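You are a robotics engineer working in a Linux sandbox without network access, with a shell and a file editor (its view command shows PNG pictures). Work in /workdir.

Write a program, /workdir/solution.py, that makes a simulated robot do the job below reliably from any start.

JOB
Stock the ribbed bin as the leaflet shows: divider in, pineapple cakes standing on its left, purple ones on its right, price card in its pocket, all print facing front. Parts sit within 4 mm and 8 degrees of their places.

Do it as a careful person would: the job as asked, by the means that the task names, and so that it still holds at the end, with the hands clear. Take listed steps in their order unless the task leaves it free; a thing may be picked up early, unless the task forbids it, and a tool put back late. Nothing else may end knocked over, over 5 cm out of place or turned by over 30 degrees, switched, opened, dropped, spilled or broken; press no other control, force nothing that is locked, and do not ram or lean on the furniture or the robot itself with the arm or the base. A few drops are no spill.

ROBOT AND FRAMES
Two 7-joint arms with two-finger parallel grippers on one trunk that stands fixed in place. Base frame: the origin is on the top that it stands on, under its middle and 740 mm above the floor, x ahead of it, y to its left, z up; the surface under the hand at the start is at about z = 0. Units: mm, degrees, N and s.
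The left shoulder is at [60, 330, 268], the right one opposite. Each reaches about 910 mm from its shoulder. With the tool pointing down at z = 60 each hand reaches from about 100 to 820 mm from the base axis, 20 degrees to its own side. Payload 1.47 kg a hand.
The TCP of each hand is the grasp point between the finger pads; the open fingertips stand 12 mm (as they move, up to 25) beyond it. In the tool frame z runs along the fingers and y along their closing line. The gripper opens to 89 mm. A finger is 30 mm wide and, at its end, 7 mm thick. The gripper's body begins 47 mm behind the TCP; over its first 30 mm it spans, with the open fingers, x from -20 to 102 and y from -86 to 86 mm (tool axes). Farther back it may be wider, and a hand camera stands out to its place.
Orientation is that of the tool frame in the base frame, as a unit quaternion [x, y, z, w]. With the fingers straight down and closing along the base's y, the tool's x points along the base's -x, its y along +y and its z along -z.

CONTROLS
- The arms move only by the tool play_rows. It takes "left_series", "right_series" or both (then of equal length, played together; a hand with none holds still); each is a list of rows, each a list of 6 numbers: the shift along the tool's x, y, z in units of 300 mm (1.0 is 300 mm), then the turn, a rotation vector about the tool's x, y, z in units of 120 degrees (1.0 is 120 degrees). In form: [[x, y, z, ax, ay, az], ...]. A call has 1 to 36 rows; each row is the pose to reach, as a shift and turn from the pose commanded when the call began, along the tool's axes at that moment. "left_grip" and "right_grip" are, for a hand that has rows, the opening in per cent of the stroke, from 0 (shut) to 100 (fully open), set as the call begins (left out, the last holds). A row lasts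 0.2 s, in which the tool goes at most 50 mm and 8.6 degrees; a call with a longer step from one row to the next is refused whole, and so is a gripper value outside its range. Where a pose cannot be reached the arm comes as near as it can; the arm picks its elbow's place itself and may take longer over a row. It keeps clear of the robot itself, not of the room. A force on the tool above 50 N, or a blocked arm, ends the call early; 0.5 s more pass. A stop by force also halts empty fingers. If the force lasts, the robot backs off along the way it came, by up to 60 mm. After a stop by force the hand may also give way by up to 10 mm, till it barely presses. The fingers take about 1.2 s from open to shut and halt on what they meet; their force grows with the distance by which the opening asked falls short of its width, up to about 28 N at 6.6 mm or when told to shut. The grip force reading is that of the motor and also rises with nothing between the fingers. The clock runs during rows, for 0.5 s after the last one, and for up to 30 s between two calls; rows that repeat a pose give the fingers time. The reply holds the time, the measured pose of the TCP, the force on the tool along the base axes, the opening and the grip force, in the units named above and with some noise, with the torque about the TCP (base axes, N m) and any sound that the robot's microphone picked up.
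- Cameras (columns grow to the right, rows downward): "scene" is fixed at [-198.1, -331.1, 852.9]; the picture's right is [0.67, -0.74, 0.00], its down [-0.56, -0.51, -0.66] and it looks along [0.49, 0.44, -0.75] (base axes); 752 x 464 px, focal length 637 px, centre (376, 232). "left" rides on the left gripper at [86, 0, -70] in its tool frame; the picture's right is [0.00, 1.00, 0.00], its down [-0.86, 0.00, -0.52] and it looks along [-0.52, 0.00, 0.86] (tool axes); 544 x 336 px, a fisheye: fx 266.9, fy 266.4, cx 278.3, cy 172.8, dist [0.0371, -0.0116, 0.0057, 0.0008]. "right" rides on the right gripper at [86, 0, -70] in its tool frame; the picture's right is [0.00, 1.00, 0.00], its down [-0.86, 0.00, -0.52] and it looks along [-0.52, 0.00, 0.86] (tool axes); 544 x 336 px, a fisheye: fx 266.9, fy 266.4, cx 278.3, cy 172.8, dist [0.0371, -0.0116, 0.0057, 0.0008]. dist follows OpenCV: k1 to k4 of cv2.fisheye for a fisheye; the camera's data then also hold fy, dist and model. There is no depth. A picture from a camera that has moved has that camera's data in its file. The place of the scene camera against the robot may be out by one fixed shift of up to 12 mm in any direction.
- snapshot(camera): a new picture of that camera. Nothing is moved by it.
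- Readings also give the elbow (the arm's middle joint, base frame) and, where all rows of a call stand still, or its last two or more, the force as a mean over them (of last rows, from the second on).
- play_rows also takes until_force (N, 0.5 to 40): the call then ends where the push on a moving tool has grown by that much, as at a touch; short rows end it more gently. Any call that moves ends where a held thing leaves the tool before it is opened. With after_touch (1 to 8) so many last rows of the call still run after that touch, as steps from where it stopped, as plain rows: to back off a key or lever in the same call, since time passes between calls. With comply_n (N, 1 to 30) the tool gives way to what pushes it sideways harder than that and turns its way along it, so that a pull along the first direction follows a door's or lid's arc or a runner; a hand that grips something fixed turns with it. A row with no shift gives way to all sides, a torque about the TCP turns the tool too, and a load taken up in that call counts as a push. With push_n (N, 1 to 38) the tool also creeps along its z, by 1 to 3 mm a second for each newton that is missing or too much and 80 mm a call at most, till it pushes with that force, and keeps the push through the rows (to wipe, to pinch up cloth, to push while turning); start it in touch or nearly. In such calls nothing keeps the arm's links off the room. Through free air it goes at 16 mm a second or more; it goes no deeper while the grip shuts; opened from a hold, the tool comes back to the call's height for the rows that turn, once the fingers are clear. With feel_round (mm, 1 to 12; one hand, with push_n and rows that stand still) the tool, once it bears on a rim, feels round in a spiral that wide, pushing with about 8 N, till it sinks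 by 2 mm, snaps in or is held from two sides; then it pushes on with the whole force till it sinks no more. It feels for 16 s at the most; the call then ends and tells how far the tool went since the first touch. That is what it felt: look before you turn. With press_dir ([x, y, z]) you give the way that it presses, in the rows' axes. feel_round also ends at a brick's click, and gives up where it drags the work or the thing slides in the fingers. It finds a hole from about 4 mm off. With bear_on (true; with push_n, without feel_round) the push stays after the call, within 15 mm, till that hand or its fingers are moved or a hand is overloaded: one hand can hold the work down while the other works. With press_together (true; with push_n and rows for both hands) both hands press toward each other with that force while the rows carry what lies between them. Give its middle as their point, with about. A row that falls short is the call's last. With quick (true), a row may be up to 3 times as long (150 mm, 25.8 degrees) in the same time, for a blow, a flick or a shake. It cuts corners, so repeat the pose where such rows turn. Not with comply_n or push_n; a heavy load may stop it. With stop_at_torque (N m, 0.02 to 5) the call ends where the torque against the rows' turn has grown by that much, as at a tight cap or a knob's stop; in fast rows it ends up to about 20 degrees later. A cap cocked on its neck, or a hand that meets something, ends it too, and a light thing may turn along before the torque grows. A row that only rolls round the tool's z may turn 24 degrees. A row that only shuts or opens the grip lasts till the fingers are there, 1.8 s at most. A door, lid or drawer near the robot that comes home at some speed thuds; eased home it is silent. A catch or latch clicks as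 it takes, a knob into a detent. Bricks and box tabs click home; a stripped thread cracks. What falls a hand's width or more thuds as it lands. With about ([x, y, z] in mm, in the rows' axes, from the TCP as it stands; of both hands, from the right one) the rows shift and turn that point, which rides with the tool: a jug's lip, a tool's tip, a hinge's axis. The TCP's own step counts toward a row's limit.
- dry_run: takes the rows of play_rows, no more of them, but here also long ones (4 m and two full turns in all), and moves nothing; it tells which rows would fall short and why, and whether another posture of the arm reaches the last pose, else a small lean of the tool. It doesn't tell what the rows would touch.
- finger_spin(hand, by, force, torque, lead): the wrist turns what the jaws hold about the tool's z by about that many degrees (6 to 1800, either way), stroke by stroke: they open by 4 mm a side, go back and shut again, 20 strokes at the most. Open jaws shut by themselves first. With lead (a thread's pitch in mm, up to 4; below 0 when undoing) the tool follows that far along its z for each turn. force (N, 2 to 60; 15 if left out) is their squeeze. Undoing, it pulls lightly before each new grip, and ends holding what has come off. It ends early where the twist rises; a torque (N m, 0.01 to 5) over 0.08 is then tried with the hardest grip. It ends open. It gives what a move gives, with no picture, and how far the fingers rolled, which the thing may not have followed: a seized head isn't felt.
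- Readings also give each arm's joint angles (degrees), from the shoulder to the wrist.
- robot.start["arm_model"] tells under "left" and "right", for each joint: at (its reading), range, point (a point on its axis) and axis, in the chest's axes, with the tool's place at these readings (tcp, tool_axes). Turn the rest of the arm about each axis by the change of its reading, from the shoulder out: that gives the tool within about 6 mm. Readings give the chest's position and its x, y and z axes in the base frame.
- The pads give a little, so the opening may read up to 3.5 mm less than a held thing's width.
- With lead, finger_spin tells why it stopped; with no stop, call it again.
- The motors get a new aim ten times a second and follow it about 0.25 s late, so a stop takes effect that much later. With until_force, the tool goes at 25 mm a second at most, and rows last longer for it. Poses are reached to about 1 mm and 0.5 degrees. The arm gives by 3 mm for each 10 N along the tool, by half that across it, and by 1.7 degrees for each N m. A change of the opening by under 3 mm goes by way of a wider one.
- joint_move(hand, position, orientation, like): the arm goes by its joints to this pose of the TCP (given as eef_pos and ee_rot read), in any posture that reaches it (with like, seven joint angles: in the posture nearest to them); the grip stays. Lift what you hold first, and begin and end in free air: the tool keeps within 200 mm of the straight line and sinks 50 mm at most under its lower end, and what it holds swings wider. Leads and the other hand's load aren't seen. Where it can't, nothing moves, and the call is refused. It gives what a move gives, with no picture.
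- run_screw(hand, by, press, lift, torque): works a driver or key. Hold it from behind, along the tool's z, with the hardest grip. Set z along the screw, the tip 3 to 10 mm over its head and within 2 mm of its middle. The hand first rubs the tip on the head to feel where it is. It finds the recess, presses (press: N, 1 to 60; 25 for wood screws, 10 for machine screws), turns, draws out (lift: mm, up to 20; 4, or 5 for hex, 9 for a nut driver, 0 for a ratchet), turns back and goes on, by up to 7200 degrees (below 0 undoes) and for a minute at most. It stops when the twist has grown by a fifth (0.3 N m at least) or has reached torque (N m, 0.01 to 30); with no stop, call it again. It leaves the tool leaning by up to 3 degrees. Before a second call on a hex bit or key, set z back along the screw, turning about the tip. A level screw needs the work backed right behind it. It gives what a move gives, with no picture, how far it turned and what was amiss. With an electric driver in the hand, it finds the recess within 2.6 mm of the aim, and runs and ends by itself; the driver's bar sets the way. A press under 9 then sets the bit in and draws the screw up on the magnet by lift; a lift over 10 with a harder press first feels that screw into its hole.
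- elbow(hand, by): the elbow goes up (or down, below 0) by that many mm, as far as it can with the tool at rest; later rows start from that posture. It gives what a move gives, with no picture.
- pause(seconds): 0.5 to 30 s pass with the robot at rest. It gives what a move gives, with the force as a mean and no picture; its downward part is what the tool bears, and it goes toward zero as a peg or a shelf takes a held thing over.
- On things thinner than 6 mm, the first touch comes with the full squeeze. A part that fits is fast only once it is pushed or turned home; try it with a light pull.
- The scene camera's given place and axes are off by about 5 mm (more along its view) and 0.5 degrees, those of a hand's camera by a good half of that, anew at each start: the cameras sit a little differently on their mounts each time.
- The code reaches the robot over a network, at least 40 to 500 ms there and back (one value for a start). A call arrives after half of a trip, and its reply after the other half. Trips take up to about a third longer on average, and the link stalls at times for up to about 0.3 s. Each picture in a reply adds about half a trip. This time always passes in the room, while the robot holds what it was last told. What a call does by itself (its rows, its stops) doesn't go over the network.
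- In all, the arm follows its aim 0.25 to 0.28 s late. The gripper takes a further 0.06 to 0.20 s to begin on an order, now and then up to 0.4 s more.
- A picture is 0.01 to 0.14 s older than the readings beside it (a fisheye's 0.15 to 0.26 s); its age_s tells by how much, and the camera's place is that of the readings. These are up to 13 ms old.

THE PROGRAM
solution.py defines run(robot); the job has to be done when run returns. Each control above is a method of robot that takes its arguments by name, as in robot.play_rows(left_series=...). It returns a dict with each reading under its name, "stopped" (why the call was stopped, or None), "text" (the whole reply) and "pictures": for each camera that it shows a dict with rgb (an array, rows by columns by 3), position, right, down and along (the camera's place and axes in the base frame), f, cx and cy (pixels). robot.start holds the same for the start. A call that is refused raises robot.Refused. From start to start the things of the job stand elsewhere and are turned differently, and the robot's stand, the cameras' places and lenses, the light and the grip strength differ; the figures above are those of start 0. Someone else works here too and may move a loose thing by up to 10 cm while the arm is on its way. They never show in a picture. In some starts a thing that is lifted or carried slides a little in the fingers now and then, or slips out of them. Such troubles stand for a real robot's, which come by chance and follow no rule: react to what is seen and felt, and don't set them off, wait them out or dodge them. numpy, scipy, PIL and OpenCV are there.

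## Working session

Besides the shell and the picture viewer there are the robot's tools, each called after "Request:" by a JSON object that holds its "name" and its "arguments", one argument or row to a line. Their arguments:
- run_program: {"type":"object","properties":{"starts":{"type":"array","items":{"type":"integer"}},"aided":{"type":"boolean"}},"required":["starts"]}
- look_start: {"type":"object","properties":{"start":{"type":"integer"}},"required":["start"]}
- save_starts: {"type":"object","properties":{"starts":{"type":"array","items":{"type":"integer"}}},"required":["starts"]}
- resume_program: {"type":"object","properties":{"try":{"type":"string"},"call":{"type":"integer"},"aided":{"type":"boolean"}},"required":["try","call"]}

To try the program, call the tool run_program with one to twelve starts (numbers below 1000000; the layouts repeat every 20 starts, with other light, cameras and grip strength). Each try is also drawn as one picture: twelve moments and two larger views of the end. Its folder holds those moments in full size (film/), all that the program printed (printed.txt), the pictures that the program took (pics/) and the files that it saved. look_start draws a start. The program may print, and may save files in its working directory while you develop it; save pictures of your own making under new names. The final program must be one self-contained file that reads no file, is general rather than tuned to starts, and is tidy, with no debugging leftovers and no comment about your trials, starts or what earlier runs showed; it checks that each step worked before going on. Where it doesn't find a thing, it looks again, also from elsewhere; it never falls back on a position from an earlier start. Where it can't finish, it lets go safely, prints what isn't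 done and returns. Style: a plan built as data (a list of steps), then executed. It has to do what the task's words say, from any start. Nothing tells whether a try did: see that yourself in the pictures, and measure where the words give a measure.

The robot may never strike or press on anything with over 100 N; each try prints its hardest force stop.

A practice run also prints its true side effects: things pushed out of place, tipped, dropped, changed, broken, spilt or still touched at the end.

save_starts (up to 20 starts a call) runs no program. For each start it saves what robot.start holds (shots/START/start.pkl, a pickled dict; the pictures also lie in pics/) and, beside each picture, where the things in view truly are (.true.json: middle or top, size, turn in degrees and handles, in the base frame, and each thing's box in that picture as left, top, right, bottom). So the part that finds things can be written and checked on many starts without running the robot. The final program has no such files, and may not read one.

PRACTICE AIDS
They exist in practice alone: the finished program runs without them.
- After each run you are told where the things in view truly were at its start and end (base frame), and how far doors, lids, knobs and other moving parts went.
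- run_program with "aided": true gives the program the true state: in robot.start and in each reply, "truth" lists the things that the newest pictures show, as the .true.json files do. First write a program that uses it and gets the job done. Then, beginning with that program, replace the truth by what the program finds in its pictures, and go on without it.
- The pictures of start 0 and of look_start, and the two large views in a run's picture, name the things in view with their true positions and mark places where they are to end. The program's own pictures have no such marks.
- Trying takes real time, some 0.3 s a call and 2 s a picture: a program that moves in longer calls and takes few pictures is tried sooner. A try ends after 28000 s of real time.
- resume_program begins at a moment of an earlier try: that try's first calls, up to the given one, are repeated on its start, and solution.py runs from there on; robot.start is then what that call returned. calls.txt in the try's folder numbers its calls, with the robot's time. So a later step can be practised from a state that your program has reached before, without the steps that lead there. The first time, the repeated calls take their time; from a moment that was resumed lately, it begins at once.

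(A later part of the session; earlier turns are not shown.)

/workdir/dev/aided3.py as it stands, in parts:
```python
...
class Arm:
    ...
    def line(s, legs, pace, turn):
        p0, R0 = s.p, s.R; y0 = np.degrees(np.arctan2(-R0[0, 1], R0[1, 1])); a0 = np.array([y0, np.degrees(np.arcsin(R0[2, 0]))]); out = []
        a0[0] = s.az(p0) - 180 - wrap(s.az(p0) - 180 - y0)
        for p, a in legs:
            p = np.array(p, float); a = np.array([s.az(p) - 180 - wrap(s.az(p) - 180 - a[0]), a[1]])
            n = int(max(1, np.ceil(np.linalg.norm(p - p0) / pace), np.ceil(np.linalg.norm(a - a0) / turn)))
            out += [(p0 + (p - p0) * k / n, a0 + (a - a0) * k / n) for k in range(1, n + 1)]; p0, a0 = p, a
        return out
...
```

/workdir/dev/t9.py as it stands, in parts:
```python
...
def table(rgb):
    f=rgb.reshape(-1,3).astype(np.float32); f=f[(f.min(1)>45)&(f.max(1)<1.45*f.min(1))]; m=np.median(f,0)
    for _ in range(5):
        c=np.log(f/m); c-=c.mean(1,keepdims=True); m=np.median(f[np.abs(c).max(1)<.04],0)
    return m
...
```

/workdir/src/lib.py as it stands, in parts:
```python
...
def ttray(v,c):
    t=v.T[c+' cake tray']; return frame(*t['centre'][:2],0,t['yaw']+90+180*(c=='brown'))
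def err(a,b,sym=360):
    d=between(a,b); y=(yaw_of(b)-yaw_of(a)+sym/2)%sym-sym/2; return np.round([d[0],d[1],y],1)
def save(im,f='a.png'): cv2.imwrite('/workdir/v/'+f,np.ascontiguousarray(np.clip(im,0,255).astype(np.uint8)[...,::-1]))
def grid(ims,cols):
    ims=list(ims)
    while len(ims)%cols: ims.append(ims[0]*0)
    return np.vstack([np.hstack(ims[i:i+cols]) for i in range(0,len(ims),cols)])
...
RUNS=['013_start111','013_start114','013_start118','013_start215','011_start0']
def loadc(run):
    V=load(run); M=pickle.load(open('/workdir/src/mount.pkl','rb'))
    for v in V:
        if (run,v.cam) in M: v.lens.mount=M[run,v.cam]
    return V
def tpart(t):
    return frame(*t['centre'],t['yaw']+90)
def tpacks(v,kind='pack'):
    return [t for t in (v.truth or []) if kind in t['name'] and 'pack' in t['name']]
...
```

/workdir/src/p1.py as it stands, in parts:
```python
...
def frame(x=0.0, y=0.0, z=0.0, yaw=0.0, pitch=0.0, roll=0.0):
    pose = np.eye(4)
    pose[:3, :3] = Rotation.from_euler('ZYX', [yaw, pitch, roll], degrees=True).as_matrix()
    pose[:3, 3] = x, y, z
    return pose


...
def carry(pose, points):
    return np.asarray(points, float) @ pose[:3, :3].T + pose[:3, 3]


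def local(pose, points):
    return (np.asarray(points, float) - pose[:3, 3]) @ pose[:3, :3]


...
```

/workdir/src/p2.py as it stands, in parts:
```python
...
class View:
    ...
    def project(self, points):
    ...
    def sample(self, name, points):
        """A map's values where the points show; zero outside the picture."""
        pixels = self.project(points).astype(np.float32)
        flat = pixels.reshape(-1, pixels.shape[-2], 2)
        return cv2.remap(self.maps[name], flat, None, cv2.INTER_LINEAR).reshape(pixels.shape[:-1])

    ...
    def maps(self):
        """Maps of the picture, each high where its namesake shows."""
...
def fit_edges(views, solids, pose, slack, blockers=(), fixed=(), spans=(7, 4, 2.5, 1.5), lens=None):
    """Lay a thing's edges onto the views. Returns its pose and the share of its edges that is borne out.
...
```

View /workdir/v/a.png

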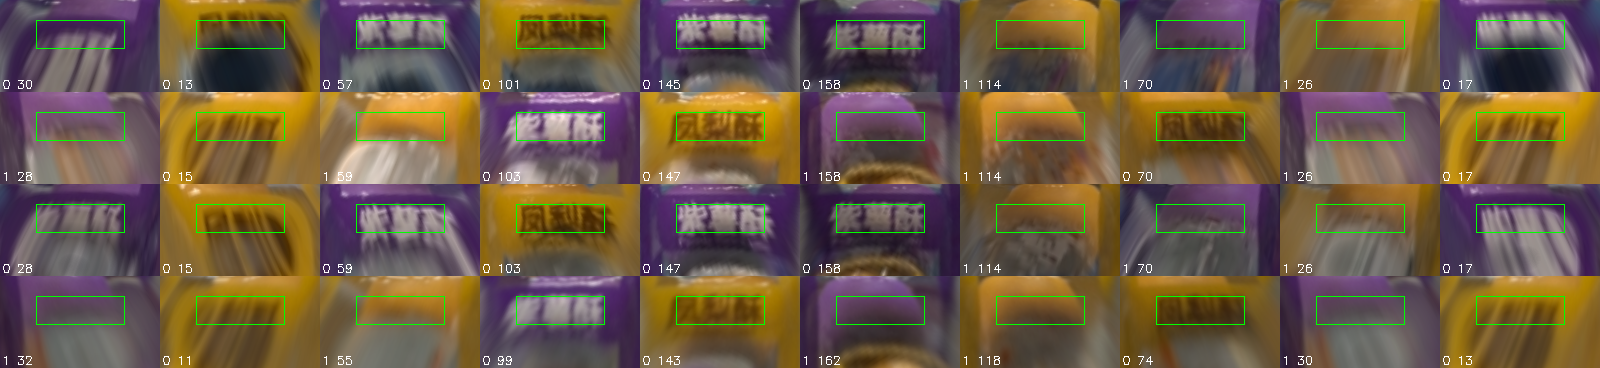

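```bash
cd /workdir/src; cat > t5.py <<'E'
exec(open('lib.py').read())
def trk(v,c,P=None):
    return fit_edges([v],[(TRAY,frame(),c)],ttray(v,c) if P is None else P,ON_TABLE)
def cake_fit(v,pose,R=28.5,T=20,name='vivid'):
    # profile along the length, at the height of the cake's outline
    e=local(pose,v.eye); out=[]
    dys=np.arange(-14,14.01,.25); tot=0; sc=[]
    for sg in(1,-1):
        D=np.hypot(e[1],e[2]); a=np.arctan2(e[2],e[1])-sg*np.arccos(R/D); p=np.array([0,R*np.cos(a),R*np.sin(a)])
        G=np.array([[p+[x,d,0] for x in(-7,-6,-5,-4,4,5,6,7)] for d in dys]); f=v.sample(name,carry(pose,G)).mean(1)
        r=sg*(f[:-12]-f[12:])/f.max(); out.append(dys[6:-6][r.argmax()]); sc.append(r.max()); tot=tot+r
    near=int(e[1]<0)
    return out[near]*np.sign(e[1]),out[1-near]*np.sign(e[1]),sc[near],sc[1-near]
if __name__=='__main__':
  for run in RUNS[:4]:
    V=loadc(run); res={}
    for v in V:
        w=v.tag.split()
        if w[0] in('hover','placed') and w[1] in('purple','pineapple'):
            tcp=np.array(v.last[v.cam+'_eef_pos']); t=min(tpacks(v),key=lambda t:np.linalg.norm(np.array(t['centre'])-tcp))
            res.setdefault(v.tag,[]).append(cake_fit(v,tpart(t)))
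        if w[0] in('hover','tray','over'):
            c=min(('blue','brown'),key=lambda c:np.linalg.norm(ttray(v,c)[:2,3]-v.eye[:2])); p,s=trk(v,c,ttray(v,c)@frame(2,-2,0,.5)); res.setdefault(w[0]+' '+c,[]).append([*err(ttray(v,c),p),s])
    print(run)
    for k,r in sorted(res.items()): r=np.array(r); print('  %-17s'%k,len(r),np.round(r.min(0),1),np.round(r.max(0),1))
E
python t5.py
```

```text
013_start111
  hover blue        6 [-0.3 -1.5 -0.3  0.6] [ 0.9 -0.6 -0.2  0.9]
  hover brown       6 [-1.4 -0.2 -0.1  0.4] [0.5 1.8 0.3 0.7]
  hover pineapple   5 [-5.2  1.   0.2  0.2] [-1.8  2.2  0.2  0.4]
  hover purple      5 [-3.5  1.2  0.2  0.1] [-1.5  3.2  0.2  0.4]
  over blue         1 [-0.1 -0.5 -0.3  0.9] [-0.1 -0.5 -0.3  0.9]
  over brown        1 [0.1 1.1 0.2 0.8] [0.1 1.1 0.2 0.8]
  placed pineapple  5 [-2.5  1.   0.3  0.2] [-2.   1.5  0.3  0.4]
  placed purple     5 [-2.2  1.   0.1  0.3] [7.2 2.2 0.5 0.5]
  tray blue         2 [-0.2 -0.9 -0.3  0.6] [ 1.3 -0.2 -0.3  0.7]
  tray brown        2 [-0.8  0.2 -0.1  0.5] [0.6 0.4 0.1 0.5]
013_start114
  hover blue        7 [-2.4 -1.3 -0.1  0.6] [3.  0.7 0.1 0.8]
  hover brown       5 [-1.1  0.   0.1  0.4] [0.3 0.6 0.3 0.8]
  hover pineapple   6 [-2.8  1.8  0.2  0.1] [-1.   2.8  0.3  0.3]
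  hover purple      4 [-2.8  0.8  0.2  0.1] [-1.2  6.8  0.2  0.4]
  over blue         1 [ 0.2 -1.4  0.1  0.8] [ 0.2 -1.4  0.1  0.8]
  over brown        1 [0.1 1.4 0.2 0.8] [0.1 1.4 0.2 0.8]
  placed pineapple  5 [-3.8  0.8  0.2  0.1] [3.5 2.  0.2 0.4]
  placed purple     4 [-5.5  0.5  0.1  0.2] [-0.5  2.   0.3  0.4]
  tray blue         2 [ 2.1 -1.6 -0.2  0.6] [ 2.4 -0.9 -0.1  0.7]
  tray brown        2 [-0.4  0.1  0.1  0.5] [0.2 0.2 0.3 0.5]
013_start118
  hover blue        6 [-0.7 -0.9 -0.2  0.6] [ 0.4 -0.5 -0.   0.8]
  hover brown       6 [-1.1  0.9  0.   0.5] [0.  1.8 0.2 0.7]
  hover pineapple   5 [-4.2  1.2  0.2  0.2] [11.2  3.5  0.2  0.3]
  hover purple      5 [-5.2  0.2  0.2  0.1] [-2.2  5.8  0.3  0.4]
  over blue         1 [-0.5  0.1 -0.1  0.9] [-0.5  0.1 -0.1  0.9]
  over brown        1 [-0.   1.3  0.   0.9] [-0.   1.3  0.   0.9]
  placed pineapple  5 [-3.   1.5  0.2  0.2] [-2.2  2.   0.3  0.3]
  placed purple     5 [-3.   0.8  0.1  0.2] [-1.5  1.5  0.2  0.4]
  tray blue         2 [-0.8 -0.7 -0.1  0.6] [ 0.4 -0.4  0.   0.7]
  tray brown        2 [-0.6  1.   0.3  0.5] [0.  1.6 0.3 0.5]Traceback (most recent call last):
  File "/workdir/src/t5.py", line 23, in <module>
    c=min(('blue','brown'),key=lambda c:np.linalg.norm(ttray(v,c)[:2,3]-v.eye[:2])); p,s=trk(v,c,ttray(v,c)@frame(2,-2,0,.5)); res.setdefault(w[0]+' '+c,[]).append([*err(ttray(v,c),p),s])
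  File "/workdir/src/t5.py", line 23, in <lambda>
    c=min(('blue','brown'),key=lambda c:np.linalg.norm(ttray(v,c)[:2,3]-v.eye[:2])); p,s=trk(v,c,ttray(v,c)@frame(2,-2,0,.5)); res.setdefault(w[0]+' '+c,[]).append([*err(ttray(v,c),p),s])
                                                       ~~~~~^^^^^
  File "<string>", line 13, in ttray
KeyError: 'blue cake tray'
```

```bash
cd /workdir/src; cat > t6.py <<'E'
exec(open('lib.py').read())
ims={}
for run in RUNS[:4]:
    V=loadc(run)
    for v in V:
        w=v.tag.split()
        if w[0] in('hover','placed') and w[1] in('purple','pineapple'):
            tcp=np.array(v.last[v.cam+'_eef_pos']); t=min(tpacks(v),key=lambda t:np.linalg.norm(np.array(t['centre'])-tcp)); P=tpart(t)
            if local(P,v.eye)[1]<0: P=P@frame(yaw=180)
            e=local(P,v.eye); n=np.array([0,e[2],-e[1]])/np.hypot(e[1],e[2])
            G=np.array([[n*d+[x,0,0] for x in np.arange(-20,20,.5)] for d in np.arange(75,-75,-.5)])
            im=cv2.remap(v.picture['rgb'],v.project(carry(P,G)).astype(np.float32),None,cv2.INTER_LINEAR)
            for d in(27,-27): cv2.line(im,(0,150+2*d),(8,150+2*d),(0,255,0))
            ims.setdefault(v.tag,[]).append(im)
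save(np.vstack([np.hstack((ims[k]+[ims[k][0]*0]*20)[:20]) for k in sorted(ims)]))
E
python t6.py
```

```text
(no output)
```

View /workdir/v/a.png

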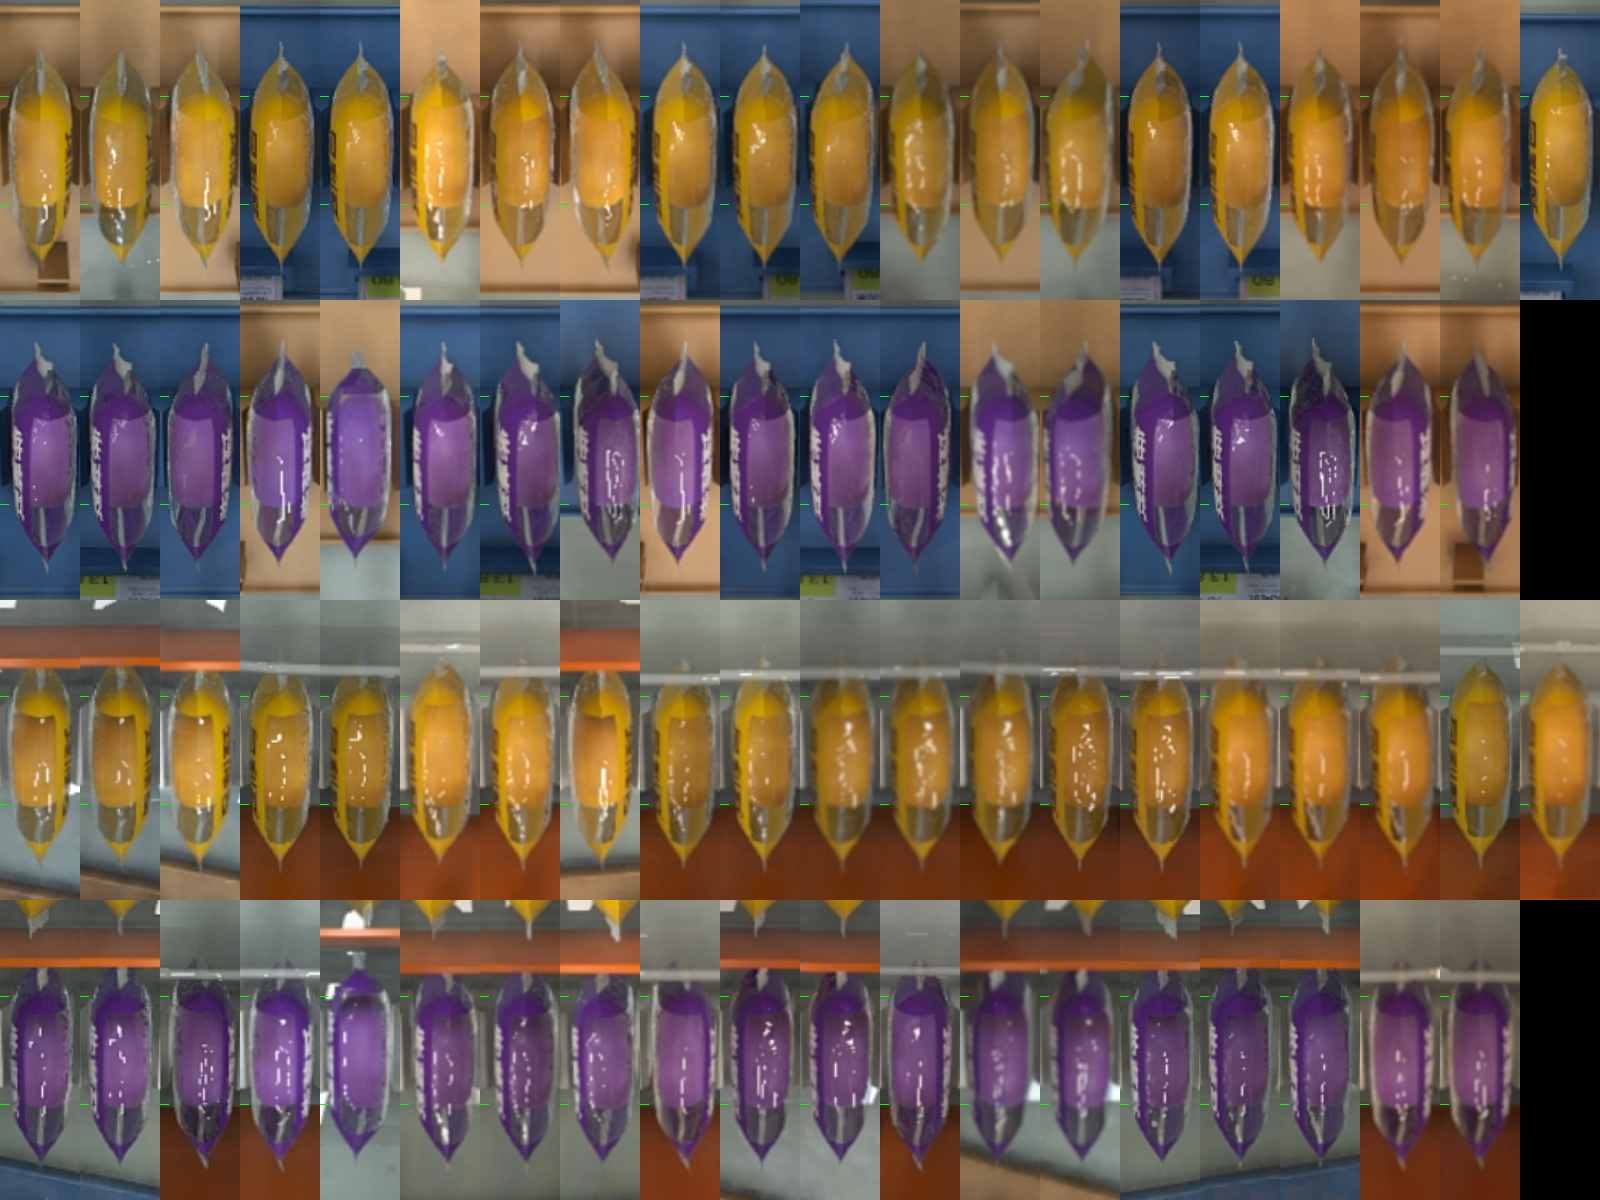

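```bash
cd /workdir/src; cat > t5.py <<'E'
exec(open('lib.py').read())
def cake_fit(v,pose,kind,R=27.3,name='vivid',W=3,tip=0):
    e=local(pose,v.eye); dys=np.arange(-12,12.01,.25); tot=0
    xs=np.arange(-8,8.1,1); ds=np.arange(.5,W+.1,.5)
    def val(p,name,xs=xs):
        G=p+np.array([(x,d,0) for d in dys for x in xs]); return v.sample(name,carry(pose,G)).reshape(len(dys),-1)
    for sg in(1,-1):
        D=np.hypot(e[1],e[2]); a=np.arctan2(e[2],e[1])-sg*np.arccos(R/D); n=np.array([0,np.cos(a),np.sin(a)])
        i=np.mean([val(n*(R-d),name) for d in ds],0); o=np.mean([val(n*(R+d),name) for d in ds],0)
        tot=tot+np.median((i-o)/(i+o+.05),1)*(1 if sg*e[1]<0 else NEAR)
    return dys[tot.argmax()]*np.sign(e[1]),tot.max()
D=[]
for run in RUNS[:5]:
    V=loadc(run)
    for v in V:
        w=v.tag.split()
        if w[0] in('hover','placed') and w[-1] in('purple','pineapple'):
            tcp=np.array(v.last[v.cam+'_eef_pos']); t=min(tpacks(v),key=lambda t:np.linalg.norm(np.array(t['centre'])-tcp)); D.append((v,tpart(t),w[1]))
for NEAR,name,W in((1,'vivid',3),(1,'vivid',2),(0,'vivid',3),(0.5,'vivid',4),(1,'light',3),(0,'light',3)):
    res={}
    for v,P,k in D: res.setdefault(v.tag,[]).append(cake_fit(v,P,k,name=name,W=W))
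    print(NEAR,name,W)
    for k,r in sorted(res.items()): r=np.array(r); print('  %-17s'%k,len(r),np.round(np.percentile(r[:,0],[0,10,50,90,100]),1),np.round([r[:,1].min(),r[:,1].max()],2))
E
python t5.py
```

```text
1 vivid 3
  hover pineapple   26 [-1.2 -1.1  0.2  0.9 11.8] [0.3  0.53]
  hover purple      24 [-2.2 -1.2 -0.6  0.2  0.5] [0.13 0.66]
  placed pineapple  25 [-0.8 -0.5  0.5 10.1 12. ] [0.37 0.59]
  placed purple     24 [-1.2 -0.8  0.1  1.3 12. ] [0.39 0.67]
1 vivid 2
  hover pineapple   26 [-1.2 -0.9  0.1  0.5 12. ] [0.24 0.44]
  hover purple      24 [-1.8 -1.2 -0.5  0.2  0.5] [0.11 0.56]
  placed pineapple  25 [-1.2 -0.5  0.5  9.  11.2] [0.29 0.5 ]
  placed purple     24 [-1.5 -1.  -0.4  1.3 12. ] [0.3  0.54]
0 vivid 3
  hover pineapple   26 [-1.5 -1.1  0.5  1.2  1.8] [0.13 0.33]
  hover purple      24 [-1.8 -1.2 -0.1  3.2  3.8] [0.04 0.42]
  placed pineapple  25 [-1.2 -0.9 -0.2  0.2  0.8] [0.14 0.36]
  placed purple     24 [-1.8 -1.2 -0.8 -0.1  1. ] [0.19 0.44]
0.5 vivid 4
  hover pineapple   26 [-1.8 -1.   0.4  1.1  2.2] [0.23 0.47]
  hover purple      24 [-2.  -1.2 -0.5  0.5  2.2] [0.09 0.59]
  placed pineapple  25 [-0.8 -0.6  0.   1.2  5.2] [0.28 0.52]
  placed purple     24 [-3.8 -1.2 -0.2  0.8  1. ] [0.27 0.58]
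1 light 3
  hover pineapple   26 [-12.  -12.   -1.6  -0.5   0.5] [0.05 0.18]
  hover purple      24 [-12.  -12.  -12.   -0.8   0.2] [0.08 0.21]
  placed pineapple  25 [-2.5 -0.9  0.5 12.  12. ] [0.05 0.23]
  placed purple     24 [-10.   -8.   -1.8  11.9  12. ] [0.03 0.26]
0 light 3
  hover pineapple   26 [-1.8 -1.5 -0.4  9.8 10.2] [0.03 0.18]
  hover purple      24 [-1.8 -1.5 -0.5  0.2  9.2] [0.03 0.25]
  placed pineapple  25 [-1.  -0.8  0.5  6.  10.2] [0.04 0.15]
  placed purple     24 [-2.2 -1.5 -0.8  0.2  0.8] [0.04 0.22]
```

```bash
cd /workdir/src; python - <<'E'
s=open('t5.py').read()
a=s.index("    for sg in(1,-1):"); b=s.index("D=[]")
s=s[:a]+"""    rs=[]
    for sg in(1,-1):
        D=np.hypot(e[1],e[2]); a=np.arctan2(e[2],e[1])-sg*np.arccos(R/D); n=np.array([0,np.cos(a),np.sin(a)])
        i=np.mean([val(n*(R-d),name) for d in ds],0); o=np.mean([val(n*(R+d),name) for d in ds],0)
        rs.append(np.median(i-o,1)/np.median(val(np.zeros(3),name)))
    tot=np.prod(np.clip(rs,0,None)+NEAR,0)**.5-NEAR
    return dys[tot.argmax()]*np.sign(e[1]),tot.max()
"""+s[b:]
s=s.replace("((1,'vivid',3),(1,'vivid',2),(0,'vivid',3),(0.5,'vivid',4),(1,'light',3),(0,'light',3))","((0.01,'vivid',3),(0.01,'vivid',2),(0.05,'vivid',2.5),(0.01,'vivid',4))")
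open('t5.py','w').write(s)
E
python t5.py
```

```text
0.01 vivid 3
  hover pineapple   26 [-1.5 -0.9 -0.2  0.9  1.2] [0.23 0.41]
  hover purple      24 [-1.8 -1.  -0.2  1.2  2.5] [0.08 0.5 ]
  placed pineapple  25 [-1.  -0.4  0.   0.9  1. ] [0.26 0.49]
  placed purple     24 [-3.8 -1.  -0.2  0.5  0.8] [0.12 0.49]
0.01 vivid 2
  hover pineapple   26 [-1.5 -0.5 -0.2  0.9  1.2] [0.18 0.32]
  hover purple      24 [-2.  -1.2 -0.5  0.9  1.2] [0.07 0.41]
  placed pineapple  25 [-0.8 -0.5  0.   0.8  1. ] [0.22 0.38]
  placed purple     24 [-3.  -0.9 -0.2  0.5  0.5] [0.09 0.39]
0.05 vivid 2.5
  hover pineapple   26 [-1.5 -1.  -0.2  1.   1.2] [0.21 0.37]
  hover purple      24 [-2.2 -1.2 -0.4  0.8  1.2] [0.09 0.46]
  placed pineapple  25 [-1.  -0.5  0.   0.8  1. ] [0.24 0.44]
  placed purple     24 [-3.  -0.8 -0.2  0.5  8.2] [0.11 0.45]
0.01 vivid 4
  hover pineapple   26 [-1.8 -1.  -0.1  1.1  2. ] [0.28 0.47]
  hover purple      24 [-2.5 -1.2 -0.5  1.1  1.8] [0.1  0.56]
  placed pineapple  25 [-1.  -0.5  0.   1.2  1.5] [0.31 0.57]
  placed purple     24 [-4.  -1.2 -0.2  0.2  0.5] [0.15 0.57]
```

```bash
cd /workdir/src; python - <<'E'
s=open('t5.py').read()
a=s.index("for NEAR,name,W in")
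s=s[:a]+"""for NEAR,ch,W in((0.01,(1,-1.6,1),2),(0.01,(1,-1.2,1),2),(0.01,(1.5,-1.6,.5),2),(0.01,(1,-1.6,1),2.5),(0.01,(1,-.8,0),2),(0.01,(1,0,-1),2),(0.01,(1,0,-.7),2)):
    res={}
    for v,P,k in D:
        if (k=='purple')!=(ch[1]<0): continue
        v.maps['c']=(cv2.GaussianBlur(v.rgb,(0,0),.6)/v.lens.table@np.array(ch)).astype(np.float32)
        res.setdefault(v.tag,[]).append(cake_fit(v,P,k,name='c',W=W))
    print(NEAR,ch,W)
    for k,r in sorted(res.items()): r=np.array(r); print('  %-17s'%k,len(r),np.round(np.percentile(r[:,0],[0,10,50,90,100]),1),np.round([r[:,1].min(),r[:,1].max()],2))
"""
open('t5.py','w').write(s)
E
python t5.py; grep -h "   no " /workdir/runs/013_*/printed.txt | head -5; grep -h -i "posture" /workdir/runs/0*/printed.txt | head -3 | cut -c1-600
```

```text
0.01 (1, -1.6, 1) 2
  hover purple      24 [-1.2 -1.2 -0.5  0.2  0.8] [0.07 0.27]
  placed purple     24 [-3.5 -1.8 -0.5  0.4  1.2] [0.08 0.28]
0.01 (1, -1.2, 1) 2
  hover purple      24 [-1.5 -1.4 -0.5  0.2  0.2] [0.05 0.2 ]
  placed purple     24 [-3.2 -1.8 -0.8  0.3  0.8] [0.06 0.23]
0.01 (1.5, -1.6, 0.5) 2
  hover purple      24 [-1.2 -1.  -0.5 -0.1  0.2] [0.09 0.26]
  placed purple     24 [-3.2 -1.6 -0.5  0.   0.5] [0.07 0.26]
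0.01 (1, -1.6, 1) 2.5
  hover purple      24 [-1.5 -1.2 -0.5  0.4  0.8] [0.07 0.31]
  placed purple     24 [-3.5 -1.5 -0.4  0.5  1.5] [0.09 0.32]
0.01 (1, -0.8, 0) 2
  hover purple      24 [-1.5 -1.2 -0.8  0.2  0.8] [0.12 0.27]
  placed purple     24 [-3.  -1.9 -0.4  0.2  0.2] [0.07 0.24]
0.01 (1, 0, -1) 2
  hover pineapple   26 [-1.5 -0.5 -0.2  0.9  1.2] [0.18 0.32]
  placed pineapple  25 [-0.8 -0.5  0.   0.8  1. ] [0.21 0.38]
0.01 (1, 0, -0.7) 2
  hover pineapple   26 [-0.8 -0.8 -0.2  0.4  1. ] [0.15 0.27]
  placed pineapple  25 [-0.8 -0.4  0.2  0.8  1. ] [0.17 0.32]
   no right hand would fall short: row 6, 7 (row 6: the arm would meet the robot's body; short by 14.0 mm and 90.0 degrees; another posture of the arm reaches the last pose)
   no left hand would fall short: row 6, 7 (row 6: the arm would meet the robot's body; short by 12.0 mm and 90.0 degrees; another posture of the arm reaches the last pose)
   no left hand would fall short: row 3, 4 (row 3: the arm would meet the robot's body; short by 237.0 mm and 4.0 degrees; another posture of the arm reaches the last pose)
   no left hand would fall short: row 1, 2 (row 1: the arm would meet the robot's body; short by 51.0 mm and 0.0 degrees; another posture of the arm reaches the last pose)
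   no left hand would fall short: row 4 (row 4: the arm would meet the robot's body; short by 97.0 mm and 0.0 degrees; another posture of the arm reaches the last pose)
(197, 325) L -90 0 (4, "left hand would fall short: row 3, 4 (row 3: the arm would meet the robot's body; short by 36.0 mm and 0.0 degrees; no clear posture reaches the last pose from here; it does with the tool turned by [0.0, 15.0, 0.0] degrees about the base axes)", 1.3)
(197, 325) L -90 15 (4, "left hand would fall short: row 3, 4 (row 3: the arm would meet the robot's body; short by 12.0 mm and 0.0 degrees; no clear posture reaches the last pose from here; it does with the tool turned by [0.0, 14.0, 4.0] degrees about the base axes)", 0.7)
(197, 325) L -90 25 (4, "left hand would fall short: row 3, 4 (row 3: the arm would meet the robot's body; short by 12.0 mm and 0.0 degrees; no clear posture reaches the last pose from here; it does with the tool turned by [0.0, 14.0, 6.0] degrees about the base axes)", 0.9)
```

```bash
cd /workdir/src; cat > t3.py <<'E'
exec(open('lib.py').read())
ims=[]
for run in ('013_start111','013_start118','013_start215'):
    V=loadc(run); ims+=[v.picture['rgb'] for v in V if v.tag in('hover card','held card','placed card','final')][-4:][1:]
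save(grid(ims,3))
E
python t3.py
```

```text
(no output)
```

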